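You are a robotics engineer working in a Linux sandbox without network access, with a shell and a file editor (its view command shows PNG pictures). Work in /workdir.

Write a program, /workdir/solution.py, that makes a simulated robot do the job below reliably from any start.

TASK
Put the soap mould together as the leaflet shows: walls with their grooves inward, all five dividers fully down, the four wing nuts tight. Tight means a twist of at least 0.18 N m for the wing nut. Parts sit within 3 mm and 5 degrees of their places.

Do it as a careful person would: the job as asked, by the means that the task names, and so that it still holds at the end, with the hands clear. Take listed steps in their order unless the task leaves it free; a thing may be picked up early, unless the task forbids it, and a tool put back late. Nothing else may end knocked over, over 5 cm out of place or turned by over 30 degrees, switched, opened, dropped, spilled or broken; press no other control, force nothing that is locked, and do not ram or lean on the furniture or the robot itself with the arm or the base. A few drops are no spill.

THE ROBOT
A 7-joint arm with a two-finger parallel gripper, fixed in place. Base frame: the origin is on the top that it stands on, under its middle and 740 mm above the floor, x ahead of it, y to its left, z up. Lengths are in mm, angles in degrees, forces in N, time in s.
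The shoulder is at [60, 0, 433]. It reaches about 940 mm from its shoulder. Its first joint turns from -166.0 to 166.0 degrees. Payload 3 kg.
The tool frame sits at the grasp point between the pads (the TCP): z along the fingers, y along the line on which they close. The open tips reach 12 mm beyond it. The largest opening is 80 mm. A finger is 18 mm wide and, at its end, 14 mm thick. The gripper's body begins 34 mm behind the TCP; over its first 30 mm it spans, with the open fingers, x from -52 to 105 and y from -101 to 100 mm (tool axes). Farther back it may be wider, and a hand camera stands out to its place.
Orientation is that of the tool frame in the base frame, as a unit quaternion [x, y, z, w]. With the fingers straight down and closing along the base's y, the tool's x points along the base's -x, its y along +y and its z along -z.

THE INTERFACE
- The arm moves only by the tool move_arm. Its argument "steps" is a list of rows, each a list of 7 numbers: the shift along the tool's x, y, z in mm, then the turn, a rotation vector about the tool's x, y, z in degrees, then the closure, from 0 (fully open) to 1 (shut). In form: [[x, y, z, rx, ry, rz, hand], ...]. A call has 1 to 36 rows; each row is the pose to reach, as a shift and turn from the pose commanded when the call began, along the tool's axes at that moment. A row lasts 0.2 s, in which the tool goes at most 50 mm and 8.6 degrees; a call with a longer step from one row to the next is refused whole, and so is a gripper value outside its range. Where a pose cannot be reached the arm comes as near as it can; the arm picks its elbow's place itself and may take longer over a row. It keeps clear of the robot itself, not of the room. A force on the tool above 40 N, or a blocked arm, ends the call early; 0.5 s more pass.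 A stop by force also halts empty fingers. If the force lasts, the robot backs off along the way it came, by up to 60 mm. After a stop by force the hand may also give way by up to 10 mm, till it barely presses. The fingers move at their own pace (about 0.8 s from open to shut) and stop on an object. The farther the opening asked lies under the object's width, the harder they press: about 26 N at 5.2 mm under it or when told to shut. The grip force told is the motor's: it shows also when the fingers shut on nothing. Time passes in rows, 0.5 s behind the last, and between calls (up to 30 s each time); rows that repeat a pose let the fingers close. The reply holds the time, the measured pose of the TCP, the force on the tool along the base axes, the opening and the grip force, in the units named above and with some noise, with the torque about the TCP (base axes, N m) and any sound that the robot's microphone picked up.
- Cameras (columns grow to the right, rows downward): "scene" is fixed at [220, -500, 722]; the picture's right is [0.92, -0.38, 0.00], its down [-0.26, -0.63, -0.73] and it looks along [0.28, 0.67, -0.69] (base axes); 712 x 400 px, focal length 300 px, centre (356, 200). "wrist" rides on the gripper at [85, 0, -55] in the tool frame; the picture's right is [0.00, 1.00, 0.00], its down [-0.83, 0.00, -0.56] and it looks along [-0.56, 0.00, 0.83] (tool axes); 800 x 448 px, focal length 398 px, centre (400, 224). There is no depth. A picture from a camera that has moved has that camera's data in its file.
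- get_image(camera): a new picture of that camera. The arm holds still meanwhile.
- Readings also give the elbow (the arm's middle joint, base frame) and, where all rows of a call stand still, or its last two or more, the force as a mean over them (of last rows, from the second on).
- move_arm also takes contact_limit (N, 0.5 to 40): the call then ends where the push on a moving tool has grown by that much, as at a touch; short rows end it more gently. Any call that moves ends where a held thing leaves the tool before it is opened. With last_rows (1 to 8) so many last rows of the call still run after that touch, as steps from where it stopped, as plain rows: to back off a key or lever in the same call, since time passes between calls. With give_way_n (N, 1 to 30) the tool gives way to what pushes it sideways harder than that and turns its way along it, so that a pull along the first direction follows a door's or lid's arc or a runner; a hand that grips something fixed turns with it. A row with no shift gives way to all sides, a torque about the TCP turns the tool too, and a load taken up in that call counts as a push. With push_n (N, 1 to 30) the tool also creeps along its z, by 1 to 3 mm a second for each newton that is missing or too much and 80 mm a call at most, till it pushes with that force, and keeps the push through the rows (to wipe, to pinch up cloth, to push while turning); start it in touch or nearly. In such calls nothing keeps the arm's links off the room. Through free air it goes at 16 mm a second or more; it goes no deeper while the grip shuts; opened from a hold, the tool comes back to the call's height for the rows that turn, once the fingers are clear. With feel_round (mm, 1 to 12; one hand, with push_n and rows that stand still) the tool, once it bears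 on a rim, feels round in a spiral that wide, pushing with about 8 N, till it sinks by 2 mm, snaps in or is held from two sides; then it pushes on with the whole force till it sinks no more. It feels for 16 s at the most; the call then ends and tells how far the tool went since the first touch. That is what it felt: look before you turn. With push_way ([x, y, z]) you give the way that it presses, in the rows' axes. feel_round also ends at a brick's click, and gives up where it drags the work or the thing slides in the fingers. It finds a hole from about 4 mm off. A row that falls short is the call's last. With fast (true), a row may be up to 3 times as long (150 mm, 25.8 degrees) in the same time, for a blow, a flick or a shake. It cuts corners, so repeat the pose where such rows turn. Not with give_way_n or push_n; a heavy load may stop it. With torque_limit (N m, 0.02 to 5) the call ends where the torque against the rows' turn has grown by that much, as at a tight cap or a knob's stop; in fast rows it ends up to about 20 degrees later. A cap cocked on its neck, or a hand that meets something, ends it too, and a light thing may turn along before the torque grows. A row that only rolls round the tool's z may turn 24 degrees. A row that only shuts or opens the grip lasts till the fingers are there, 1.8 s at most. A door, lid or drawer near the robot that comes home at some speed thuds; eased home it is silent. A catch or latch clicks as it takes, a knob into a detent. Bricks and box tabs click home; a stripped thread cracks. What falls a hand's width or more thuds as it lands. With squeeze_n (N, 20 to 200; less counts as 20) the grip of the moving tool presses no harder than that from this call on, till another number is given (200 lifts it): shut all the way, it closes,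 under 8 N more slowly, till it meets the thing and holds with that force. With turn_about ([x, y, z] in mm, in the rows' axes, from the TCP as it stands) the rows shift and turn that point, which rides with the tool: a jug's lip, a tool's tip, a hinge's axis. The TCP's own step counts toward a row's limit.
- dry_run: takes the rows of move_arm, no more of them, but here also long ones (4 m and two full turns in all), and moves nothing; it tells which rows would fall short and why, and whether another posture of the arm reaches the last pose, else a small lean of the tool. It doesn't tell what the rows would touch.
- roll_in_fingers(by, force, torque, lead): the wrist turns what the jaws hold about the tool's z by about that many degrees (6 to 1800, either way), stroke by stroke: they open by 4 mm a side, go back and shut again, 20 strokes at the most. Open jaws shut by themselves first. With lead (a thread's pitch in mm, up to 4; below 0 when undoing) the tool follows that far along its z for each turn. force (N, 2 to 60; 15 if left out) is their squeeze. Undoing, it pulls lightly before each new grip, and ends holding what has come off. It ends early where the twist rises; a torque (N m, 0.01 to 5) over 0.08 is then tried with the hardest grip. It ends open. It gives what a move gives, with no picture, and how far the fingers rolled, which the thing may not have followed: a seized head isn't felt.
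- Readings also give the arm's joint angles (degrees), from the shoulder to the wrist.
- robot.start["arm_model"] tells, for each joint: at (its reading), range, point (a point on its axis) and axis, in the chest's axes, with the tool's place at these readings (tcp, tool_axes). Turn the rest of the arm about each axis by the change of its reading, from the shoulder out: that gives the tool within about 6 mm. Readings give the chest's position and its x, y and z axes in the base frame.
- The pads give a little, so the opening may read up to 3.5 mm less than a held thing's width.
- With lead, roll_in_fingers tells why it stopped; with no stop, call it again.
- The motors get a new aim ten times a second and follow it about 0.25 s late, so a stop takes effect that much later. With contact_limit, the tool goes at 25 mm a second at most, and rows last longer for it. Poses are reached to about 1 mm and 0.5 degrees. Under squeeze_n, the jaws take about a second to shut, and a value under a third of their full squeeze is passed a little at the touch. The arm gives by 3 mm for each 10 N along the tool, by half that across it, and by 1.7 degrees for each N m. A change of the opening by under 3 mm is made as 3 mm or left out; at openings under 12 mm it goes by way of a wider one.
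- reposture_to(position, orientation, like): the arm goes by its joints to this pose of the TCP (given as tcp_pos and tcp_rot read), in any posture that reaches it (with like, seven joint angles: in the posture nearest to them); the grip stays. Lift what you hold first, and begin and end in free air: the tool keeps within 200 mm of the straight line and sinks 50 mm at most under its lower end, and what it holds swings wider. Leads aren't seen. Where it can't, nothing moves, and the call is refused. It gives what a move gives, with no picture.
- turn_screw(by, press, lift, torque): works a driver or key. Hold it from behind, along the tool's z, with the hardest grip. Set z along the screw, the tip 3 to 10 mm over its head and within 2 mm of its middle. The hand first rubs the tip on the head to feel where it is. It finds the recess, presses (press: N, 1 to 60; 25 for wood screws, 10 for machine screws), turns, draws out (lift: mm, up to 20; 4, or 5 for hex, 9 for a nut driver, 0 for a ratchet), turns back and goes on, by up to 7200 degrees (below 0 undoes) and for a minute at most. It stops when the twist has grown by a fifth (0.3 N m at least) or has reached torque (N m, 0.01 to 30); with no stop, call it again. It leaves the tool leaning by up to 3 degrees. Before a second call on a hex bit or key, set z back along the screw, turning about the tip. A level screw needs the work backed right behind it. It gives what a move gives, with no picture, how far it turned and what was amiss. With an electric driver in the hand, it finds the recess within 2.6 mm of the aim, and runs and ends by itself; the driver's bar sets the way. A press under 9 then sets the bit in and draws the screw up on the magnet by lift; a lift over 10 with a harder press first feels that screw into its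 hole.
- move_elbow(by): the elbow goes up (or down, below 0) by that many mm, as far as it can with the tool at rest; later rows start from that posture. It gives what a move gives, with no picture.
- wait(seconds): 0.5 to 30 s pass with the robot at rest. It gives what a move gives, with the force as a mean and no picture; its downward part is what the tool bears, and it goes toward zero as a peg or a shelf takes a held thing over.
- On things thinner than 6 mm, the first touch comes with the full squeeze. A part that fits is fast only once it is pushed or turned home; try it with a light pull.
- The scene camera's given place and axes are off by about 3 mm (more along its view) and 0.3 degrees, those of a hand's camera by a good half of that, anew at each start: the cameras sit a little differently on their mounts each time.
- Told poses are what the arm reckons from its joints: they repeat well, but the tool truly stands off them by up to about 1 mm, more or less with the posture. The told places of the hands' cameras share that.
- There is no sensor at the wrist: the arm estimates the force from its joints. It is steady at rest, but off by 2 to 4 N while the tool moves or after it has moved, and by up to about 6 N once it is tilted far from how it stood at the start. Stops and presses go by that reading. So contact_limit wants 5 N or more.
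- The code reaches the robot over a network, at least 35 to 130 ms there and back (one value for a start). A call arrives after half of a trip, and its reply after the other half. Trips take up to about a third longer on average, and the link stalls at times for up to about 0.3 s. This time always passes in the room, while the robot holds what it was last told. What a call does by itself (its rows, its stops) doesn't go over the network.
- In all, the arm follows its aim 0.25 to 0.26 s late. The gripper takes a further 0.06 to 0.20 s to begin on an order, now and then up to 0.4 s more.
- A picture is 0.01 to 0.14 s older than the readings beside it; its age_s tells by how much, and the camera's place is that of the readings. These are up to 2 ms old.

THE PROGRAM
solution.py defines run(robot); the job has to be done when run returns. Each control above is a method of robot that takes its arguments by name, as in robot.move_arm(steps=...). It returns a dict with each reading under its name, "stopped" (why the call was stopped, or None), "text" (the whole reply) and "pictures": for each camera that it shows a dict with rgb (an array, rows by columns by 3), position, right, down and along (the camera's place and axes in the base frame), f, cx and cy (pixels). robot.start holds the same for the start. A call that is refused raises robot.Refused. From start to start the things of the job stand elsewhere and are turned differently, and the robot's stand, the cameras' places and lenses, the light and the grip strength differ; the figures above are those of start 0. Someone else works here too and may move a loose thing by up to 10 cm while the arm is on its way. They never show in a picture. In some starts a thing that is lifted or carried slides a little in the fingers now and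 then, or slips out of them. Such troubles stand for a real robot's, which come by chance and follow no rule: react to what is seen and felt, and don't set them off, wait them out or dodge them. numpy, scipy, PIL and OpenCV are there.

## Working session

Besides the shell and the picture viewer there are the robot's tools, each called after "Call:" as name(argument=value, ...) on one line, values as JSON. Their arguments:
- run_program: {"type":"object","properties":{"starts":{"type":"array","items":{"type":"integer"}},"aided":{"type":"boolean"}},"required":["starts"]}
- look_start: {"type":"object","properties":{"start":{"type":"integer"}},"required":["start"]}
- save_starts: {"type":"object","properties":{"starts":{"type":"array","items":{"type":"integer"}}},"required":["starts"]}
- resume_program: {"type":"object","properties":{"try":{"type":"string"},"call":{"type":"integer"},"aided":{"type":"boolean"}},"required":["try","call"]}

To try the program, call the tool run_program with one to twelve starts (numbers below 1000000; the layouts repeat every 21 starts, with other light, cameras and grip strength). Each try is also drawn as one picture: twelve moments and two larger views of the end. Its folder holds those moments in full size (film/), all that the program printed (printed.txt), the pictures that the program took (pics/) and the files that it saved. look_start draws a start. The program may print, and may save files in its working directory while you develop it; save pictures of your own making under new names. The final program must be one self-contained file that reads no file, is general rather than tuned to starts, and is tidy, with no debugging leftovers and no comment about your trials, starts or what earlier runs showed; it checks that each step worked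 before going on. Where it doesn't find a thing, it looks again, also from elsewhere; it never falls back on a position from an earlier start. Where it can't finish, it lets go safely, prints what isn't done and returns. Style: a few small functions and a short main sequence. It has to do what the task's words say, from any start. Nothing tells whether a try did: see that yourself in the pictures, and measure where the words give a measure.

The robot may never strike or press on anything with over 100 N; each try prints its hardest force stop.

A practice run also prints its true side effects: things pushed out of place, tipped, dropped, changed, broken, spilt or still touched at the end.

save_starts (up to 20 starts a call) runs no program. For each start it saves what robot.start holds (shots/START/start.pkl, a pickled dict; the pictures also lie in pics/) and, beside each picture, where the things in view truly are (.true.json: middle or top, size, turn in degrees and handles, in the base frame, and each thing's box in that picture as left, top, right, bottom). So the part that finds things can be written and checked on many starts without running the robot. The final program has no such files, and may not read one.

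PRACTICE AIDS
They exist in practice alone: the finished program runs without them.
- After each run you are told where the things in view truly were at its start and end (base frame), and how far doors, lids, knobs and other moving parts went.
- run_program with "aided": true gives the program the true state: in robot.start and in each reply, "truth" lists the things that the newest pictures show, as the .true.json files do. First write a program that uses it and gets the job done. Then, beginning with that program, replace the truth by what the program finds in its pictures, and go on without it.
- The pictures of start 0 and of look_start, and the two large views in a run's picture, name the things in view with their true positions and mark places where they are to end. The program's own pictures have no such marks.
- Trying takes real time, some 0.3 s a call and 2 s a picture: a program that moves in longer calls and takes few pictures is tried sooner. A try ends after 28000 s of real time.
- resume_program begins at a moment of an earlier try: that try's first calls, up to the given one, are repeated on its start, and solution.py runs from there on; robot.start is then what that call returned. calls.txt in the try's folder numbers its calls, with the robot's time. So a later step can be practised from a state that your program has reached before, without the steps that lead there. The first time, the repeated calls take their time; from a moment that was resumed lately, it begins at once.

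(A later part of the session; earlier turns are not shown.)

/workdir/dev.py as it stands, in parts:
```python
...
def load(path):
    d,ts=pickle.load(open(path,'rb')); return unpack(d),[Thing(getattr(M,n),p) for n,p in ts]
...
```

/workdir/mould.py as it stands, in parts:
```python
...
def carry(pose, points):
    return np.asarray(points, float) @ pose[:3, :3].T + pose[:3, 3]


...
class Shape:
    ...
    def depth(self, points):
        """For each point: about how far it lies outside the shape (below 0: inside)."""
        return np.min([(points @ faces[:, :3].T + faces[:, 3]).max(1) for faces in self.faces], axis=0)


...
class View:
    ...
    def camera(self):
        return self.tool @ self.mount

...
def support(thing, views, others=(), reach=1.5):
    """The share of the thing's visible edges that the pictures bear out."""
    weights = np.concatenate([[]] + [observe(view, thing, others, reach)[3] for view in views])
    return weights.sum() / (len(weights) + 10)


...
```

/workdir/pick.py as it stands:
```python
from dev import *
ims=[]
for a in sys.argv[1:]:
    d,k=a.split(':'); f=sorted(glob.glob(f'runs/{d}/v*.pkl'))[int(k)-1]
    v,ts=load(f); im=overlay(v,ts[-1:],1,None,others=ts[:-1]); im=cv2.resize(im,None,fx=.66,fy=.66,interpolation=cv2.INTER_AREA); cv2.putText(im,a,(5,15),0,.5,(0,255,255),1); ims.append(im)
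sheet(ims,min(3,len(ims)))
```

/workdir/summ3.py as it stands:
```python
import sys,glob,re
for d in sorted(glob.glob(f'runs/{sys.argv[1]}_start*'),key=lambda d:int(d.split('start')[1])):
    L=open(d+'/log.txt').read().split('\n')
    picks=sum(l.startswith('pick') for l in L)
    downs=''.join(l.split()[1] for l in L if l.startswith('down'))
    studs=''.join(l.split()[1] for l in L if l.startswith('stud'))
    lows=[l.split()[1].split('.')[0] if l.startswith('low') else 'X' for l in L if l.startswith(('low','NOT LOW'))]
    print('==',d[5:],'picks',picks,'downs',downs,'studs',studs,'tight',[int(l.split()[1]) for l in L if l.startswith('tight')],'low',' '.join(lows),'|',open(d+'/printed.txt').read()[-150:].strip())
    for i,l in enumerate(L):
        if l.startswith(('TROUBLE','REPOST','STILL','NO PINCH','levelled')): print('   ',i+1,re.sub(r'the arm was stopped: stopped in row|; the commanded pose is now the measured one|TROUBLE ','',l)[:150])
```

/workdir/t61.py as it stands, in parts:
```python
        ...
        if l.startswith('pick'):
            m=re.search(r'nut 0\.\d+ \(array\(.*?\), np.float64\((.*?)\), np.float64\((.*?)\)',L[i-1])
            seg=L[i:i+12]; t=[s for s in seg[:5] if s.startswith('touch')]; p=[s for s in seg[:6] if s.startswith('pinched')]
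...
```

```bash
cd /workdir; python summ3.py 054 | sed 's/ low .* | / | /' | grep -v levelled | cut -c1-150; grep -n "speck\|nut 0\|NO PINCH" runs/054_start91/log.txt | sed 's/np.float64//g; s/array//g' | (head -8; echo; tail -8) | cut -c1-120
```

```text
== 054_start86 picks 7 downs 01012300001000 studs 000120 tight [11, 11, 11, 11] | The mould is together.
    126 place a part has slipped in the fingers 729.60 [870.  -45.5 125.5] 45.10
    127 STILL HELD
    156 place a part has slipped in the fingers 873.60 [869.7 -45.5 125.8] 45.10
    157 STILL HELD
== 054_start87 picks 8 downs 0010000000 studs 0123401001 tight [11, 11, 11, 11] | The mould is together.
    143 place the arm fell short of a pose 776.80 [ 501.1 -216.9  170.1] 3.10
    144 STILL HELD
    255 fasten a part is not where it was 1472.90 [486.3  27.   68.4] 42.20
    267 fasten a pose is out of reach 1570.50 [437.5 -26.5  41.4] 12.30
    268 STILL HELD
== 054_start88 picks 7 downs 010120000000 studs 012340123400 tight [11, 11, 11, 11] | The mould is together.
    50 stand_nuts  8: the held thing left the tool 310.30 [431.3 445.2  73. ] 0.00
    82 stand_nuts  1: the held thing left the tool 495.00 [339.1 331.9  35.8] 0.00
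    83 REPOSTURE [-98.2  19.2 132.6 132.3 -16.8  96.1  -1.3] [ 30.8  -12.7    0.   132.89  -7.99  93.26 -12.44]
    192 place  7: the held thing left the tool 951.90 [302.8 169.1 141.9] 0.00
    275 fasten a wing nut has slipped in the fingers 1556.70 [630.5 303.9 109.3] 30.30
    276 STILL HELD
== 054_start89 picks 9 downs 00100010000 studs 001001 tight [11, 11, 11, 11] | The mould is together.
    48 stand_nuts  4: the held thing left the tool 251.00 [573.9  99.9  43.5] 0.00
    97 stand_nuts  2: the held thing left the tool 576.20 [474.1  95.   43.8] 0.00
    120 stand_nuts  1: the held thing left the tool 678.50 [476.  102.1  58.6] 0.00
    191 place  7: the held thing left the tool 973.10 [723.3 -24.7 155. ] 0.00
    239 place  8: the held thing left the tool 1178.90 [348.4 -39.4 167. ] 0.00
== 054_start90 picks 7 downs 000000000 studs 00100 tight [11, 11, 11, 11] | The mould is together.
    202 fasten a part is not where it was 1368.80 [429.1 129.8  68.5] 42.50
== 054_start91 picks 3 downs 000000000 studs 0120101 tight [11, 11, 11] | Not done: 1 of the wing nuts (a wing nut is missing or out of reach).
    35 NO PINCH
    203 NO PINCH
    204 fasten a wing nut is missing or out of reach 1342.60 [582.7 370.  134.9] 42.30
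    221 NO PINCH
    222 fasten a wing nut is missing or out of reach 1439.30 [614.9 388.5 134.4] 80.10
    239 NO PINCH
    240 fasten a wing nut is missing or out of reach 1539.90 [615.5 387.9 135.2] 80.10
    257 NO PINCH
    258 fasten a wing nut is missing or out of reach 1639.50 [615.5 388.  135.4] 80.10
    275 NO PINCH
    276 fasten a wing nut is missing or out of reach 1739.60 [551.1 387.8 135.3] 80.10
    293 NO PINCH
    294 fasten a wing nut is missing or out of reach 1834.80 [551.  388.4 135.5] 80.10
== 054_start92 picks 6 downs 000000000 studs 001001 tight [11, 11, 11, 11] | The mould is together.
    190 fasten a part is not where it was 1190.10 [500.2 376.9  68.9] 42.50
== 054_start93 picks 8 downs 0101230000000 studs 00010 tight [11, 11, 11, 11] | The mould is together.
    22 stand_nuts the fingers missed a part 96.00 [485.  423.5  15.2] 0.00
== 054_start94 picks 6 downs 001230000000 studs 01001201 tight [11, 11, 11, 11] | The mould is together.
== 054_start95 picks 7 downs 00000012000 studs 0120100 tight [11, 11, 11, 0, 11] | The mould is together.
    241 fasten the mould is not where it was 1559.80 [612.3 122.8 119.5] 42.50
== 054_start96 picks 7 downs 000000000 studs 01010120 tight [11, 11, 11, 0] | The mould is together.
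    226 fasten the fingers missed a wing nut on its stud 1609.20 [441.8 220.6  89.2] 0.00
== 054_start97 picks 5 downs 001230000000 studs 00012340 tight [11, 11, 11, 11] | The mould is together.
20:speck 0.55 [-66.16 192.9    5.11] 99.51
21:speck 0.45 [ 35.81 214.05   5.16] 142.87
22:speck 0.60 [ 14.91 145.02   5.1 ] 99.44
23:speck 0.48 [ -7.18 207.99   5.14] 116.74
24:speck 0.41 [-433.92   22.39    4.88] 89.04
25:speck 0.33 [-159.6   508.78    5.3 ] 100.95
26:speck 0.31 [-436.5   442.39    5.17] 114.14
27:speck 0.33 [ 22.41 505.03   5.35] 98.89
```

```bash
cd /workdir; sed -n 219,245p runs/054_start96/log.txt | grep -v "speck\|marks" | cut -c1-200; echo; sed -n 234,241p runs/054_start95/log.txt | cut -c1-200; echo; sed -n 120,127p runs/054_start86/log.txt | cut -c1-160; grep -c . runs/054_start96/calls.txt; awk '$2>1585 && $2<1612' runs/054_start96/calls.txt | cut -c1-160 | tail -12
```

```text
[101] held nut 0.66 [ 0.35  0.88  0.49 -0.25 -0.8   0.5 ]
[102] mould 0.61 [-0.42  0.76 -0.88  0.1  -0.02  0.03]
stud 0 stopped in row 7 [-0.25  0.06  7.55 -0.02 -0.07 -0.06] [-1.2, -1.1, 1.6]
started [ 0.85 -0.04  8.36] [-3.7, -1.0, 4.0] 30.40
[103] nut on 0.66 [ -0.91   0.11   5.66  -0.59  -0.16 109.61]
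twists [-0.17 -0.13] 18.50
twists [ 0.29  0.29  0.25  0.16  0.2   0.33  0.3  -0.07] 0.00
TROUBLE fasten the fingers missed a wing nut on its stud 1609.20 [441.8 220.6  89.2] 0.00
follow 0.56 [559.04 132.86  27.97  -0.05   0.04  11.85]
mount [ 0.6   1.18  2.63  0.08 -0.09 -0.  ] [559.08 132.57  28.    -0.01   0.    11.93]
[104] nut on 0.54 [-0.64 -0.41  0.79  0.21 -0.43 12.95]
twists [0.71 0.85] 12.40
tight 0
[105] nut on 0.64 [-0.4  -0.68 -0.15  0.13 -0.12 11.47]
final [0.73 0.73 0.71 0.78 0.8  0.74 0.72 0.81 0.81 0.77 0.53 0.6  0.64 0.61]

[105] held nut 0.67 [ 0.23 -0.02 -0.01  0.53 -0.25 -0.53]
[106] mould 0.56 [-0.57 -0.11 -0.04  0.02  0.02 -0.05]
stud 0 stopped in row 7 [-0.4   0.07  7.39  0.04  0.1  -0.03] [-0.3, -0.6, 1.0]
started [-0.91  0.12  7.79] [-3.6, 0.5, 3.6] 30.60
[107] nut on 0.69 [-1.16  0.28  5.74 -0.38 -0.27 93.87]
twists [0.27 0.22 0.51 0.53 0.48] 11.50
tight 11
TROUBLE fasten the mould is not where it was 1559.80 [612.3 122.8 119.5] 42.50

speck 0.63 [-123.93  184.08    5.14] 0.94
hold 2 [-36.    0.   22.5] 57.00 35.05 [ -37.32    7.73   22.2   -35.75  105.8  -105.8 ]
[39] again 0.70 [-0.36 -0.04  0.12 -0.08 -0.07 -0.12]
touch -1.32 [ 0.75 -0.34  0.94  0.06 -0.07  0.13]
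pinched 45.10 34.80
[40] swung 0.15 [ 3.8   0.18 -4.5   0.08  3.38  0.04]
TROUBLE place a part has slipped in the fingers 729.60 [870.  -45.5 125.5] 45.10
STILL HELD
838
781 1598.9 s move_arm
782 1599.7 s move_arm
783 1600.5 s move_arm
784 1601.3 s move_arm
785 1602.1 s move_arm
786 1602.9 s move_arm
787 1603.9 s move_arm
788 1605.1 s move_arm
789 1608.0 s move_arm
790 1609.2 s move_arm
791 1610.2 s move_arm
792 1611.4 s move_arm
```

```bash
cd /workdir; grep -n "swung\|^hold\|^place \|lowered" runs/054_start86/log.txt | cut -c1-130; python pick.py 054_start86:39 054_start86:40 054_start86:41
```

```text
30:lowered [ 0.34 -0.09 -0.3   0.13  0.34  0.15] [-0.3, 2.5, -1.0]
38:lowered [ 0.27  0.59  0.26  0.18  0.08 -0.26] [-3.3, -2.0, -0.2]
47:lowered [ 0.26 -0.12 -0.11 -0.14  0.1   0.05] [-3.8, -1.7, 0.7]
56:lowered [ 0.47 -0.04  0.11 -0.23 -0.2   0.1 ] [-2.1, 0.4, 0.6]
64:lowered [ 0.38  0.04 -0.29 -0.19  0.05 -0.23] [-1.4, -0.4, 0.5]
73:lowered [ 0.34  0.07 -0.19  0.22 -0.48  0.36] [0.0, 0.2, 1.6]
81:lowered [-0.45  0.43 -0.19  0.17  0.02  0.16] [-2.4, 1.1, 0.2]
121:hold 2 [-36.    0.   22.5] 57.00 35.05 [ -37.32    7.73   22.2   -35.75  105.8  -105.8 ]
125:[40] swung 0.15 [ 3.8   0.18 -4.5   0.08  3.38  0.04]
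128:[41] swung 0.17 [-0.24 -0.02 -0.2   0.33  0.13 -0.4 ]
151:hold 2 [-36.    0.   22.5] 57.00 35.04 [ -37.31    7.73   22.23  -35.72  105.83 -105.83]
155:[50] swung 0.27 [-0.02 -0.02 -0.01  0.25 -0.16 -0.31]
158:[51] swung 0.24 [-0.02 -0.02 -0.    0.21 -0.15 -0.27]
181:hold 2 [-60.    0.   22.5] 57.00 35.03 [ -61.33    7.73   22.26  -35.83  105.74 -105.74]
185:[60] swung 0.82 [-0.09  0.1  -0.15 -0.4   0.11  0.39]
186:place [120. 137. 122.] [-1. -0.  0.] 52.53
187:[61] swung 0.79 [-0.04 -0.02  0.02  0.02  0.02 -0.02]
188:lowered [-0.37 -0.06 -0.57 -0.24  0.05 -0.1 ] [-5.3, -2.9, 4.2]
189:hold 1 (-48, 0, 40) 30.00 45.00 [-55.65  -0.    42.01   0.   135.07  -0.  ]
193:[63] swung 0.71 [ 0.21 -0.08 -0.13 -0.03  0.21  0.11]
194:place [-30.  137.   22.5] [-0.  0.  1.] 44.98
195:[64] swung 0.77 [-0.02  0.03 -0.05  0.02 -0.06 -0.09]
196:lowered [-0.56 -0.2  -1.2  -0.07  0.14 -0.17] [-2.1, -0.3, -2.3]
```

View /workdir/pics/a.png

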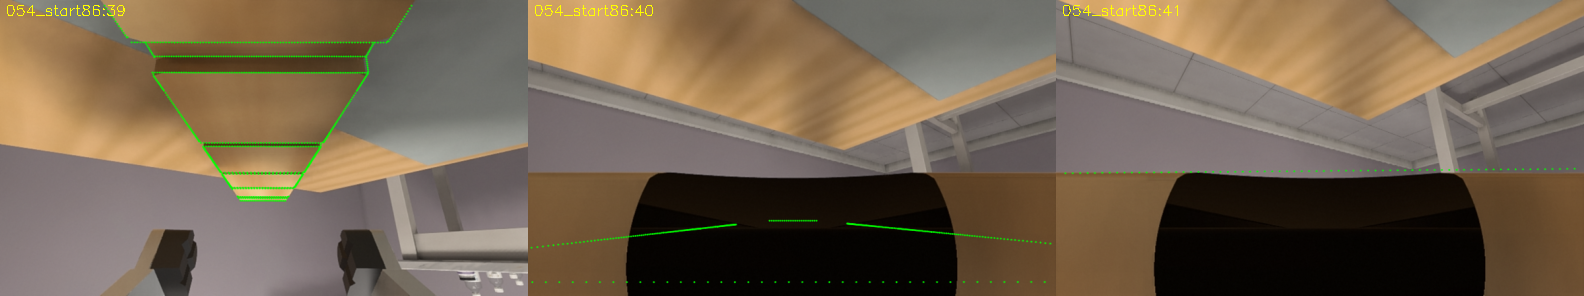

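```bash
cd /workdir; sed -n 55,68p src/ff_fallen.py; sed -n 36,60p src/g_nuts.py; sed -n 135,141p src/g_nuts.py; python - <<'E'
from dev import *
for f in sorted(glob.glob('runs/05[0124]_start*/v*swung.pkl')):
    v,ts=load(f); p=ts[0]
    print(f[9:16],round(p.shape.depth(carry(inv(p.pose),v.camera[None,:3,3]))[0]),round(support(p,[v]),2),end=' | ')
E
```

```text
def see_pinched(bench):
    """Measures a held part that may have swung about the pads."""
    view, held = bench.arm.look(), bench.held
    guesses = [Thing(held.shape, view.tool @ shift(z=8) @ turn(y=pitch) @ shift(z=-8) @ inv(held.grip))
               for pitch in (0, 5, -5, 12, -12, 20, -20, 30, -30, 42, -42, 55, -55)]
    closing = abs(held.grip[:3, 1]).round()
    firm = 0.3 if held.shape in (LONG_WALL, END_WALL) else 3
    slack = np.r_[3 - 2 * closing, firm + (5 - firm) * closing]
    part, score = ranked(guesses, [view], slack, reaches=(14, 10, 6, 4, 3, 2, 2))[0]
    log("swung", score, as_row(inv(view.tool) @ part.pose @ held.grip), view=view, things=[part])
    if bench.arm.opening < 1 or score < 0.35:
        raise Trouble("a part has slipped in the fingers")
    held.grip = inv(part.pose) @ view.tool

def least_tilt(grip):
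    """How near to upright a nut so held can come on the board, before the hand touches it."""
    return tilt(grip @ DOWN) - (35 if grip[2, 0] < 0 else 46)


def tip_pinches(nut, worst=180):
    """Tool poses that take a lying nut by its wing tips, those first that let it be stood up."""
    ways = [turn(z=heading(nut.pose) + yaw) @ DOWN @ turn(y=lean) for yaw in (90, -90) for lean in range(-34, 48, 3)]
    ways = [(least_tilt(inv(nut.pose) @ way), way) for way in ways]
    for least, way in sorted(ways, key=lambda pair: np.interp(pair[0], (22, 41, 85, 185), (0, 20, 20, 120))
                             + tilt(pair[1] @ DOWN) / 20):
        if least < worst and abs(nut.pose[2, 0]) < 0.26 and tilt(nut.pose) > 12:
            yield pinching(carry(nut.pose, WING_TIPS), ground_under(nut), way)


def other_pinches(nut):
    """Tool poses that take a nut across its boss or, in a tight place, in any other way."""
    yaws = sorted(range(0, 360, 15), key=lambda yaw: abs(wrap(2 * yaw)))
    for aside, lean, yaw in itertools.product((0, 5, -5, 7.5, -7.5), (0, 15, -15, 28, -28), yaws):
        rotation = turn(z=heading(nut.pose) + yaw) @ DOWN @ turn(y=lean)
        yield pinching(carry(nut.pose, (0, 0, 6)) + aside * rotation[:3, 0], ground_under(nut), rotation)


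def nut_places(bench, nut, yaws):
    """Free places on the board, turned from outward by the yaws; those near the nut and far from the edge first."""
    held.grip = inv(nut.pose) @ view.tool
    return view, nut


def some_pinch(bench, nut):
    tools = itertools.chain(tip_pinches(nut), other_pinches(nut))
    return next((tool for tool in tools if can_pinch(bench, tool, nut)), None)
start0/ 97 0.83 | start0/ 98 0.81 | start0/ 90 0.81 | start0/ 89 0.82 | start10 91 0.78 | start10 91 0.77 | start10 29 0.65 | start10 29 0.67 | start10 77 0.42 | start10 77 0.38 | start10 77 0.42 | start10 106 0.69 | start10 106 0.65 | start10 92 0.79 | start10 91 0.78 | start10 62 0.77 | start10 62 0.76 | start10 111 0.75 | start10 111 0.7 | start10 46 0.74 | start10 46 0.64 | start10 111 0.79 | start10 111 0.77 | start13 90 0.81 | start13 89 0.84 | start13 26 0.72 | start13 26 0.73 | start13 115 0.07 | start13 68 0.1 | start2/ 97 0.8 | start2/ 96 0.83 | start2/ 30 0.78 | start2/ 30 0.79 | start2/ 40 0.83 | start2/ 40 0.81 | start2/ 28 0.73 | start2/ 29 0.79 | start2/ 94 0.69 | start2/ 94 0.76 | start2/ 94 0.78 | start2/ 94 0.77 | start8/ 116 0.11 | start8/ 111 0.12 | start8/ 49 0.74 | start8/ 49 0.77 | start8/ 84 0.66 | start8/ 83 0.76 | start8/ 92 0.8 | start8/ 92 0.8 | start65 111 0.45 | start65 110 0.72 | start65 34 0.66 | start65 34 0.76 | start65 44 0.83 | start65 44 0.75 | start65 33 0.67 | start65 34 0.8 | start67 45 0.65 | start67 45 0.69 | start67 66 0.59 | start67 66 0.62 | start67 98 0.64 | start67 98 0.71 | start69 87 0.55 | start76 32 0.77 | start76 32 0.78 | start76 37 0.76 | start76 37 0.76 | start76 42 0.72 | start76 42 0.73 | start76 37 0.75 | start76 37 0.75 | start76 38 0.73 | start76 38 0.7 | start76 32 0.66 | start76 33 0.72 | start76 33 0.77 | start86 11 0.15 | start86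 17 0.17 | start86 17 0.27 | start86 17 0.24 | start86 42 0.82 | start86 42 0.79 | start86 29 0.71 | start86 29 0.77 | start87 59 0.77 | start87 102 0.83 | start87 102 0.76 | start89 77 0.76 | start89 77 0.78 | start89 110 0.81 | start89 111 0.8 | 
```

```bash
cd /workdir; ls; ls src; cat ed.py; cat src/g_nuts.py
```

```text
__pycache__
brief.py
build.py
cal11.pkl
callof.py
dev.py
e.py
e1.py
e10.py
e2.py
e3.py
e4.py
e5.py
e6.py
e7.py
e8.py
e9.py
ed.py
geo
geo.pkl
good_034.py
lib0.py
m11.pkl
m19.pkl
mont.py
mould.py
nut117.pkl
nut99.pkl
nuts11.pkl
o1.txt
o2.txt
pick.py
pics
plot.py
rect.py
runs
scen_drop.py
scen_nuts.py
scen_walls.py
shots
show.py
solution.py
src
src_035
src_037
src_046
src_048
src_049
src_051
src_052
src_054
start0
stub.py
summ.py
summ2.py
summ3.py
surveys.py
t1.py
t10.py
t11.py
t12.py
t13.py
t14.py
t15.py
t16.py
t17.py
t18.py
t19.py
t2.py
t20.py
t21.py
t22.py
t23.py
t24.py
t25.py
t26.py
t27.py
t28.py
t3.py
t30.py
t31.py
t32.py
t33.py
t34.py
t35.py
t36.py
t37.py
t38.py
t39.py
t4.py
t40.py
t41.py
t42.py
t43.py
t44.py
t45.py
t46.py
t47.py
t48.py
t49.py
t5.py
t50.py
t51.py
t52.py
t53.py
t54.py
t55.py
t56.py
t57.py
t58.py
t59.py
t6.py
t60.py
t61.py
t62.py
t63.py
t64.py
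t65.py
t66.py
t67.py
t68.py
t69.py
t7.py
t70.py
t8.py
t9.py
tidy.py
watch.sh
watch.txt
a_geometry.py
b_vision.py
c_arm.py
d_find.py
e_bench.py
ee_survey.py
ef_handle.py
f_parts.py
ff_fallen.py
g_nuts.py
h_main.py
def sub(f,a,b):
    s=open('/workdir/src/'+f).read(); assert s.count(a)==1,(f,a,s.count(a)); open('/workdir/src/'+f,'w').write(s.replace(a,b))
def func(f,name,new):
    import re
    s=open('/workdir/src/'+f).read()
    m=re.search(r'^(def|class) '+name+r'\b.*?(?=^\S|\Z)',s[:0]+s,flags=re.S|re.M) 
    start=m.start(); n=re.search(r'\n\n\n(?=\S)',s[start:]); end=start+n.start() if n else len(s.rstrip('\n'))
    open('/workdir/src/'+f,'w').write(s[:start]+new.strip('\n')+s[end:])


# ---------------------------------------------------------------- wing nuts

WING_TIPS = np.array([0.0, 0.0, 11.5])
WING_SPAN = 32.0


def look_at_nut(bench, nut):
    """Measures the nut from close by; returns whether it is there."""
    others = [thing for thing in bench.things if thing is not nut]
    views = bench.look_round(nut.middle, 220, 3, nut)
    spots = views and specks(views, nut.middle, 40, nut.middle[2], others + bench.racks, 2)
    for spot in [spot for spot, _ in spots] + [nut.middle]:
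        found, score = fit_nut(spot, views, others)
        log("nut", score, found and (found.middle - nut.middle, tilt(found.pose), found.pose[2, 0]), view=views[-1] if views else None, things=[found or nut])
        if score > 0.36:
            nut.pose = found.pose
            return True
    return False


def can_pinch(bench, tool, nut, also=()):
    """Can the fingers come down round the nut, even if it lies on the table beside the board?"""
    return can_go(bench, tool, 44, nut, [*also, Thing(BOARD, bench.board @ shift(z=-1.5))])


def upright_pinch(bench, nut):
    """The tool's pose that takes a standing nut by its wing tips beside the finished mould, or None."""
    also = [Thing(kind.shape, bench.base.pose @ seat) for kind in KINDS for seat in bench.free_seats(kind)]
    tools = [shift(*carry(nut.pose, (0, 0, 15.5))) @ turn(z=heading(nut.pose) + yaw) @ DOWN for yaw in (90, -90)]
    tools.sort(key=lambda tool: -bench.room(tool, 44, nut, also))
    return next((tool for tool in tools if tilt(nut.pose) < 12 and can_pinch(bench, tool, nut, also)), None)


def least_tilt(grip):
    """How near to upright a nut so held can come on the board, before the hand touches it."""
    return tilt(grip @ DOWN) - (35 if grip[2, 0] < 0 else 46)


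def tip_pinches(nut, worst=180):
    """Tool poses that take a lying nut by its wing tips, those first that let it be stood up."""
    ways = [turn(z=heading(nut.pose) + yaw) @ DOWN @ turn(y=lean) for yaw in (90, -90) for lean in range(-34, 48, 3)]
    ways = [(least_tilt(inv(nut.pose) @ way), way) for way in ways]
    for least, way in sorted(ways, key=lambda pair: np.interp(pair[0], (22, 41, 85, 185), (0, 20, 20, 120))
                             + tilt(pair[1] @ DOWN) / 20):
        if least < worst and abs(nut.pose[2, 0]) < 0.26 and tilt(nut.pose) > 12:
            yield pinching(carry(nut.pose, WING_TIPS), ground_under(nut), way)


def other_pinches(nut):
    """Tool poses that take a nut across its boss or, in a tight place, in any other way."""
    yaws = sorted(range(0, 360, 15), key=lambda yaw: abs(wrap(2 * yaw)))
    for aside, lean, yaw in itertools.product((0, 5, -5, 7.5, -7.5), (0, 15, -15, 28, -28), yaws):
        rotation = turn(z=heading(nut.pose) + yaw) @ DOWN @ turn(y=lean)
        yield pinching(carry(nut.pose, (0, 0, 6)) + aside * rotation[:3, 0], ground_under(nut), rotation)


def nut_places(bench, nut, yaws):
    """Free places on the board, turned from outward by the yaws; those near the nut and far from the edge first."""
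    spots = [bench.board @ shift(x, y) for y in (135, 150, 165, 180) for x in range(-300, 301, 25)]
    spots = [spot for spot in spots
             if all(other.shape.depth(carry(inv(other.pose), spot[None, :3, 3]))[0] > 42
                    for other in bench.things + bench.racks)]
    costs = [norm(spot[:2, 3] - nut.middle[:2]) / 100 + abs((inv(bench.board) @ spot)[1, 3] - 145) / 25 for spot in spots]
    places = [(cost + extra, spot @ turn(z=90 + yaw)) for cost, spot in zip(costs, spots) for yaw, extra in yaws]
    return [place for _, place in sorted(places, key=lambda pair: pair[0])]


def standing_place(bench, nut):
    """A pose for the held nut from which it drops onto its foot, on a spot where it can be taken again; or None."""
    grip, side = bench.held.grip, np.sign(nut.pose[2, 1])
    places = nut_places(bench, nut, [(yaw, abs(abs(yaw) - 90) / 30) for yaw in range(-150, 181, 30)])
    places = [place for place in places if tilt(nut.pose) > 12 or norm(place[:2, 3] - nut.middle[:2]) > 40]
    for angle in range(0, 41, 4):
        rest = resting(NUT, turn(x=side * angle), 1.5)
        tool = rest @ grip
        if min(tool[2, 3] - tip_depth(tool), carry(tool, HAND.corners)[:, 2].min() - 1) > 1:
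            for place in places:
                nuts = (Thing(NUT, shift(*bench.board[:2, 1] * -3) @ place @ turn(z=yaw)) for yaw in (0, -15, 15))
                if can_go(bench, place @ tool, 46) and all(upright_pinch(bench, nut) is not None for nut in nuts):
                    return place @ rest
    return None


def lying_place(bench, nut, by_tips):
    """A pose for the held nut on another spot, where the hand can lean well over it however it comes to rest."""
    grip, places = bench.held.grip, nut_places(bench, nut, [(yaw, abs(yaw) / 30) for yaw in range(-150, 181, 30)])
    places = [place for place in places if norm(place[:2, 3] - nut.middle[:2]) > 20]
    rotation = turn(z=-np.degrees(np.arctan2(nut.pose[1, 2], nut.pose[0, 2]))) @ shift(*-nut.pose[:3, 3]) @ nut.pose
    outcomes = [(resting(NUT, turn(z=90) @ turn(x=angle), 0), worst) for angle, worst in ((99, 25), (117, 38))]
    for count, angle in itertools.product((2, 1, 0), (tilt(nut.pose) - 99, 20, 0) if by_tips else (0,)):
        rest = resting(NUT, turn(y=-angle) @ rotation, 1.5)
        rest = shift(z=max(1.5 + tip_depth(rest @ grip) - (rest @ grip)[2, 3], 0)) @ rest
        for place in places:
            if can_go(bench, place @ rest @ grip, 46) and all(
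                    any(can_go(bench, tool, 52) for tool in tip_pinches(Thing(NUT, place @ outcome), worst))
                    for outcome, worst in outcomes[:count]):
                return place @ rest
    raise Trouble("no free spot for a wing nut")


def carry_low(bench, goal, via=()):
    """Carries the held nut to goal, by way of the points via and no higher than the things on the way need."""
    arm = bench.arm
    turns = [arm.aim] + arm.arc(goal)[0]
    corners = np.array([arm.aim[:2, 3], *via, goal[:2, 3]])
    marks = np.cumsum([0, *norm(np.diff(corners, axis=0), axis=1) + 1])
    shares, poses = np.linspace(0, 1, len(turns) + int(marks[-1] / 30) + 1), []
    for share in shares:
        index, rest = divmod(share * (len(turns) - 1), 1)
        poses.append(between(turns[int(index)], turns[min(int(index) + 1, len(turns) - 1)], rest))
        poses[-1][:3, 3] = *(np.interp(share * marks[-1], marks, values) for values in corners.T), 0
    for height in np.arange(min(arm.aim[2, 3], goal[2, 3]), CRUISE, 15):
        way = [shift(z=height) @ pose for pose in poses]
        if all(bench.room(pose, arm.opening, margin=12) > 10 for pose in way) and arm.reaches(*way):
            log("low", height, len(way), round(marks[-1]))
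            arm.go(way[0])
            arm.go(*way[1:])
            return arm.go(goal, contact_limit=10)
    log("NOT LOW")
    arm.travel(goal)


def see_nut(bench):
    """Measures how a nut sits that is held by its wing tips; returns the picture and the nut in it."""
    arm, held = bench.arm, bench.held
    view = arm.look()
    guesses = [Thing(NUT, view.tool @ inv(held.grip) @ shift(*WING_TIPS) @ turn(x=angle) @ shift(*-WING_TIPS))
               for angle in (0, 15, -15, 35, -35)]
    nut, score = ranked(guesses, [view], (2, 3, 3, 15, 5, 5), reaches=(10, 8, 6, 4, 3, 2, 2))[0]
    log("held nut", score, as_row(held.grip @ inv(view.tool) @ nut.pose), view=view, things=[nut])
    if score < 0.4 or arm.opening < WING_SPAN - 4:
        raise Trouble("a wing nut has slipped in the fingers")
    held.grip = inv(nut.pose) @ view.tool
    return view, nut


def some_pinch(bench, nut):
    tools = itertools.chain(tip_pinches(nut), other_pinches(nut))
    return next((tool for tool in tools if can_pinch(bench, tool, nut)), None)


def turn_up(bench, nut, tool):
    """Takes a nut and sets it down on a free spot, standing if the hand can lean far enough."""
    log("pick", tilt(tool @ DOWN), least_tilt(inv(nut.pose) @ tool))
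    pinch(bench, nut, tool, 44, True)
    pose = standing_place(bench, nut)
    pose = lying_place(bench, nut, bench.arm.opening > WING_SPAN - 4) if pose is None else pose
    log("set down", tilt(pose), tilt(pose @ bench.held.grip @ DOWN), carry(inv(bench.board), pose[:3, 3]))
    carry_low(bench, shift(z=20) @ pose @ bench.held.grip)
    return set_down(bench, pose)


def stand_nut(bench, nut):
    """Turns the nut until it stands where it can be taken from above; returns it so, or None if it is out of reach."""
    for _ in range(7):
        if not look_at_nut(bench, nut):
            raise Trouble("a wing nut is not where it was")
        if upright_pinch(bench, nut) is not None:
            return nut
        tool = some_pinch(bench, nut)
        if tool is None:
            log("NO PINCH")
            return None
        nut = turn_up(bench, nut, tool)
    raise Trouble("a wing nut does not stand up")


def stand_nuts(bench):
    """Stands the nuts up while the walls are not yet in the hand's way."""
    for nut in sorted(bench.nuts, key=lambda nut: -carry(inv(bench.board), nut.middle)[1]):
        if upright_pinch(bench, nut) is None:
            stand_nut(bench, nut)


# ---------------------------------------------------------------- screwing

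STROKE_END = 30.0
GRIP_HEIGHT = 15.5
NUDGES = box((0, -2.5, 2.5), (0, -2.5, 2.5), (0, -1.5))  # how screwing may have shifted and turned the mould


class Spindle:
    """Poses of the tool on a stud's axis, by the angle that the arm's last joint has turned."""

    def __init__(self, bench, stud):
        self.arm, self.place = bench.arm, carry(bench.base.pose, (*stud, WALL_HEIGHT + GRIP_HEIGHT))
        self.side, self.angle = bearing(self.place), STROKE_END - 180

    def pose(self, angle):
        return shift(*self.place) @ turn(z=self.side - angle) @ DOWN

    def spin(self, angle, step, **options):
        """Turns the tool to that angle at the height where it is."""
        angles = np.linspace(self.angle, angle, int(abs(angle - self.angle) / step) + 2)[1:]
        rise = shift(z=self.arm.aim[2, 3] - self.place[2])
        stopped = self.arm.follow([rise @ self.pose(between) for between in angles], **options)
        middle = (self.angle + angle) / 2
        self.angle = middle + as_row(inv(self.pose(middle)) @ self.arm.pose)[5]
        return stopped


def start_nut(bench, stud):
    """Sets the held nut over the stud and starts it on the thread."""
    arm, held = bench.arm, bench.held
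    spindle = Spindle(bench, stud)
    yaw = heading(spindle.pose(spindle.angle) @ inv(held.grip)) - heading(bench.base.pose)
    seat = shift(*stud) @ turn(z=yaw)
    beside = bench.base.pose @ shift(0.45 * stud[0], 0, STUD_HEIGHT + 8) @ seat @ held.grip
    corner = carry(bench.base.pose, (1.45 * stud[0], carry(inv(bench.base.pose), arm.pose[:3, 3])[1], 0))
    if arm.reaches(beside):
        carry_low(bench, beside, [corner[:2]])
    for attempt in range(10):
        hover(bench, seat, STUD_HEIGHT + 8, see_nut)
        top = bench.base.pose @ shift(z=STUD_HEIGHT) @ spiral(attempt) @ seat @ held.grip
        arm.settle(shift(z=3) @ top, tolerance=0.3)
        stopped = arm.line(shift(z=-9) @ top, step=2, contact_limit=6)
        log("stud", attempt, stopped, as_row(inv(top) @ arm.pose), arm.reply["ft_force"])
        if arm.pose[2, 3] < top[2, 3] - 3.5:
            break
    else:
        raise Trouble("a wing nut does not go on its stud")
    nut = arm.pose @ inv(held.grip)
    arm.follow([nut @ turn(z=-angle) @ held.grip for angle in range(8, 161, 8)], push_n=4)
    log("started", (inv(top) @ arm.pose)[:3, 3], arm.reply["ft_force"], arm.opening)
    bench.held = None
    bench.seated.append((NUT, inv(bench.base.pose) @ arm.pose @ inv(held.grip)))
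    arm.jaws(44)
    arm.go(shift(z=30) @ arm.aim)


def nut_on(bench, stud):
    """Looks at the nut on a stud; returns its pose on the base."""
    arm, spindle = bench.arm, Spindle(bench, stud)
    others = [(shape, pose) for shape, pose in bench.seated if shape is not NUT or norm(pose[:2, 3] - stud) > 10]
    for side, angle in enumerate((0, -90, -150)):
        if side or norm(arm.pose[:2, 3] - spindle.place[:2]) > 10:
            arm.travel(shift(z=40) @ spindle.pose(angle))
        view, old = arm.look(), bench.base.pose
        poses = [old @ shift(*stud) @ shift(x, y) @ turn(z=yaw) @ inv(shift(*stud)) for x, y, yaw in NUDGES]
        if bench.refit_mould([view]) < 0.52 and bench.refit_mould([view], poses=poses) < 0.36:
            bench.base.pose = old
            raise Trouble("the mould is not where it was")
        guesses = [Thing(NUT, bench.base.pose @ shift(*stud, WALL_HEIGHT + height) @ turn(z=yaw))
                   for height in (0, 3.5, 7) for yaw in range(0, 180, 15)]
        mould = [bench.base] + [Thing(shape, bench.base.pose @ pose) for shape, pose in others]
        nut, score = ranked(guesses, [view], (0.5, 0.5, 3, 1, 1, 15), mould, (8, 6, 4, 3, 2, 2))[0]
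        log("nut on", score, as_row(inv(bench.base.pose @ shift(*stud, WALL_HEIGHT)) @ nut.pose), view=view, things=mould + [nut])
        if score > 0.36:
            bench.seated = others + [(NUT, inv(bench.base.pose) @ nut.pose)]
            return bench.seated[-1][1]
    bench.seated = others
    raise Trouble("a wing nut is not on its stud")


def feels_tight(spindle):
    """Turns on in small steps, until the twist is clearly high or clearly low."""
    twists = []
    while spindle.angle < STROKE_END + 70:
        spindle.spin(spindle.angle + 4, 5)
        twists.append(spindle.arm.reply["torque"][2])
        if len(twists) > 1 and (np.mean(twists[-2:]) < 0.17 or np.mean(twists[-2:]) > 0.6):
            break
        if len(twists) > 3 and np.mean(twists[-4:]) > 0.42:
            break
    log("twists", np.array(twists), spindle.arm.opening)
    return len(twists) > 1 and np.mean(twists[-2:]) > 0.33


def tighten(bench, stud):
    """Screws the nut down by half turns, with the fingers across its boss and between its wings."""
    arm, nut = bench.arm, nut_on(bench, stud)
    spindle = Spindle(bench, stud)
    phase = (spindle.side - heading(bench.base.pose @ nut) - STROKE_END) % 180 + STROKE_END - 180
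    arm.travel(shift(z=30) @ spindle.pose(phase), 0)
    arm.go(spindle.pose(phase), contact_limit=8)
    spindle.angle = phase
    for _ in range(24):
        arm.jaws(0)
        if not 9 < arm.opening < 16:
            raise Trouble("the fingers missed a wing nut on its stud")
        tight = False
        while not tight and spindle.angle < STROKE_END - 2:
            tight = spindle.spin(STROKE_END, 10, torque_limit=0.35) and feels_tight(spindle)
        arm.jaws(42)
        if tight:
            log("tight", _)
            return arm.go(shift(z=30) @ arm.aim)
        arm.checked(spindle.spin(spindle.angle - 180, 22))
    raise Trouble("a wing nut does not get tight")


def fasten(bench, stud):
    """Puts a wing nut on the stud and tightens it."""
    if not any(shape is NUT and norm(pose[:2, 3] - stud) < 10 for shape, pose in bench.seated):
        place = carry(bench.base.pose, (*stud, 0))
        nuts = sorted(bench.nuts, key=lambda nut: norm(nut.middle - place) + tilt(nut.pose) * 5)
        nut = next(filter(None, (stand_nut(bench, nut) for nut in nuts)), None)
        if nut is None:
            raise Trouble("a wing nut is missing or out of reach")
        pinch(bench, nut, upright_pinch(bench, nut), 44, False)
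        start_nut(bench, stud)
    tighten(bench, stud)
    if nut_on(bench, stud)[2, 3] > WALL_HEIGHT + 2:
        raise Trouble("a wing nut is not down on the wall")
```

```bash
cd /workdir; cat src/ef_handle.py; cat t68.py; cat t33.py | head -40
```

```text
# ---------------------------------------------------------------- picking up and setting down

def tip_depth(tool):
    """How far the fingertips reach under the TCP."""
    return 12 * abs(tool[2, 2]) + 9 * abs(tool[2, 0])


def ground_under(thing):
    """The height of the table, the board, the base or the walls, whichever the thing rests on."""
    levels = np.cumsum([0, BOARD_TOP, BASE_HEIGHT, WALL_HEIGHT])
    return levels[max((levels < thing.bounds[0][2] + 4).sum() - 1, 0)]


def pinching(point, ground, rotation):
    """The tool's pose, so turned, with its fingertips just off the ground and point well on its pads."""
    tool = shift(point[0], point[1], ground + 0.8 + tip_depth(rotation)) @ rotation
    offsets = np.arange(-12, 12.1, 0.5)[:, None] * unit(rotation[:3, 0] * (1, 1, 0))
    inside = carry(inv(tool), point - offsets)
    return shift(*offsets[np.argmax(np.minimum(9 - abs(inside[:, 0]), 12 - inside[:, 2]) - 0.1 * abs(inside[:, 0]))]) @ tool


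def can_go(bench, tool, opening, but=None, also=()):
    """Can the tool come down to that pose without touching anything?"""
    heights = range(0, 76 if tilt(tool @ DOWN) > 5 else 1, 15)
    return (bench.arm.chain.may_reach(tool)
            and all(bench.room(shift(z=height) @ tool, opening, but, also, 2) > 1.5 for height in heights)
            and bench.admits(shift(z=115) @ tool, tool))


def touch_down(arm, goal, gap=0.7):
    """Lowers the tool onto what lies near goal's height, and lifts it off by gap."""
    arm.go(shift(z=12) @ goal, contact_limit=8)
    for _ in range(2):
        arm.line(shift(z=-4) @ goal, step=3, contact_limit=5)
        if arm.pose[2, 3] < goal[2, 3] + 0.5:
            break
    height = arm.pose[2, 3] - goal[2, 3] + gap
    for attempt in range(5):
        arm.checked(arm.follow([shift(z=height + 2 + attempt / 3) @ goal, shift(z=height) @ goal]))
        if abs(arm.pose[2, 3] - goal[2, 3] - height) < 0.4:
            break
    log("touch", height, as_row(inv(goal) @ arm.pose))


def look_again(bench, thing, slack, least):
    """Corrects the thing's pose by a picture from where the hand is; returns the picture."""
    view, others = bench.arm.look(), [other for other in bench.things if other is not thing]
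    for reaches in ((6, 4, 3, 2, 1.5, 1.5), (16, 12, 9, 6, 4, 3, 2, 1.5, 1.5)):
        guess = Thing(thing.shape, thing.pose)
        score = fit(guess, [view], slack, others, reaches)
        log("again", score, as_row(inv(thing.pose) @ guess.pose), view=view, things=[guess])
        if score > least:
            thing.pose = guess.pose
            return view
    raise Trouble("a part is not where it was")


def pinch(bench, thing, tool, opening, on_ground):
    """Takes the thing up with the tool at that pose, after a last look at it; a pose that fails is shunned."""
    arm, before = bench.arm, thing.pose
    arm.jaws(opening)
    arm.travel(shift(z=115) @ tool, bench.cruise)
    arm.go(shift(z=45) @ tool)
    view, point = look_again(bench, thing, (1.5, 1.5, 1.5, 1, 1, 1), 0.33), carry(tool, (0, 0, 8))
    moved, sight = carry(thing.pose @ inv(before), point) - point, unit(point - view.camera[:3, 3])
    thing.pose = shift(*-sight * (moved @ sight)) @ thing.pose
    tool = shift(*(moved - sight * (moved @ sight))[:2]) @ tool
    arm.shunned.append(tool)
    if on_ground:
        touch_down(arm, tool)
    else:
        arm.go(tool, contact_limit=8)
    arm.jaws(0)
    log("pinched", arm.opening, arm.reply["grip_force"])
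    if arm.opening < 1:
        raise Trouble("the fingers missed a part")
    arm.shunned.pop()
    bench.loose.remove(thing)
    bench.held = Held(thing.shape, inv(thing.pose) @ arm.pose)
    arm.go(shift(z=20) @ tool, step=5)


def set_down(bench, pose):
    """Lowers the held thing to that pose and lets go; it is loose again."""
    arm, held = bench.arm, bench.held
    tool = pose @ held.grip
    arm.go(shift(z=12) @ tool, contact_limit=8)
    arm.line(tool if held.shape is NUT else shift(z=-3) @ tool, step=2, contact_limit=5)
    log("lowered", as_row(inv(tool) @ arm.pose), arm.reply["ft_force"])
    if arm.opening < 1:
        raise Trouble("a part has slipped out of the fingers")
    arm.jaws(arm.opening + (7 if abs(held.grip[0, 1]) > 0.9 and held.shape is not NUT else 16))
    bench.held = None
    bench.loose.append(Thing(held.shape, pose))
    back = shift(z=20) @ tool if held.shape is NUT else tool @ shift(z=-40)
    arm.go(back, lifted(back, max(tool[2, 3] + 115, bench.cruise)))
    return bench.loose[-1]
from t45 import *
np.set_printoptions(precision=1)
b=off_bench(81); racks(b); print(as_row(b.board))
for f in sorted(glob.glob('runs/052_start81/v*_nut.pkl')):
    v,ts=load(f); nut=ts[0]; p=carry(inv(b.board),nut.middle)
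    if p[1]<205: continue
    b.loose=[t for t in b.loose if t.shape is not NUT]+[nut]
    t=some_pinch(b,nut); bd=Thing(BOARD,b.board); s=fit(bd,[v],(3,3,0,0,0,0),[nut])
    print(f[-12:],p,round(tilt(nut.pose)),round(heading(nut.pose)),None if t is None else (round(tilt(t@DOWN)),round(abs(t[:3,1]@nut.pose[:3,0]),2),carry(inv(t),carry(nut.pose,(0,0,6)))),'board',round(s,2),(bd.pose-b.board)[:2,3])
print('random')
rng=np.random.default_rng(0); out=[]
for n in range(60):
    rest=NUT_RESTS[[1,2,3,4,5,0][n%6]]; d=rng.uniform(0,6)
    nut=Thing(NUT,shift(z=-8)@b.board@turn(z=rng.uniform(0,360))@resting(NUT,rest,0)); c=carry(inv(b.board)@nut.pose,NUT.corners)
    nut.pose=b.board@shift(rng.uniform(-200,150),215+d-c[:,1].min())@inv(b.board)@nut.pose
    b.loose=[t for t in b.loose if t.shape is not NUT]+[nut]
    t=upright_pinch(b,nut); t=some_pinch(b,nut) if t is None else t
    out.append('-' if t is None else 't' if abs(t[:3,1]@nut.pose[:3,0])>0.97 else 'o')
print(''.join(out))
from dev import *
# offline: nut planning on saved states
class R:
    def __init__(s,n): s.start=pickle.load(open(f'/workdir/shots/{n}/start.pkl','rb'))
def off_bench(s):
    V,S,B,T=saved(s%21); a=Arm(R(s%21)); b=Bench(a); b.base=Thing(BASE,B); b.board=B@shift(z=-20); b.loose=true_things([t for t in T if t.get('tilt',0)<30])
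    b.leaflet=[Thing(LEAFLET,b.board@shift(0,-148,-8)@turn(x=29.5))]
    return b
if __name__=='__main__':
  for s in (22,29):
    b=off_bench(s); f=sorted(glob.glob(f'runs/035_start{s}/v*nut.pkl'))[-1]; v,ts=load(f); nut=ts[0]; b.loose.append(nut)
    t0=time.time(); t=some_pinch(b,nut)
    print(s,carry(inv(b.board),nut.middle),tilt(nut.pose),None if t is None else (tilt(t@DOWN),as_row(inv(nut.pose)@t)),time.time()-t0)
    print([(carry(inv(b.board),p.middle).round(),round(heading(p.pose)-heading(b.board))) for p in b.loose if p.shape is LONG_WALL])
```

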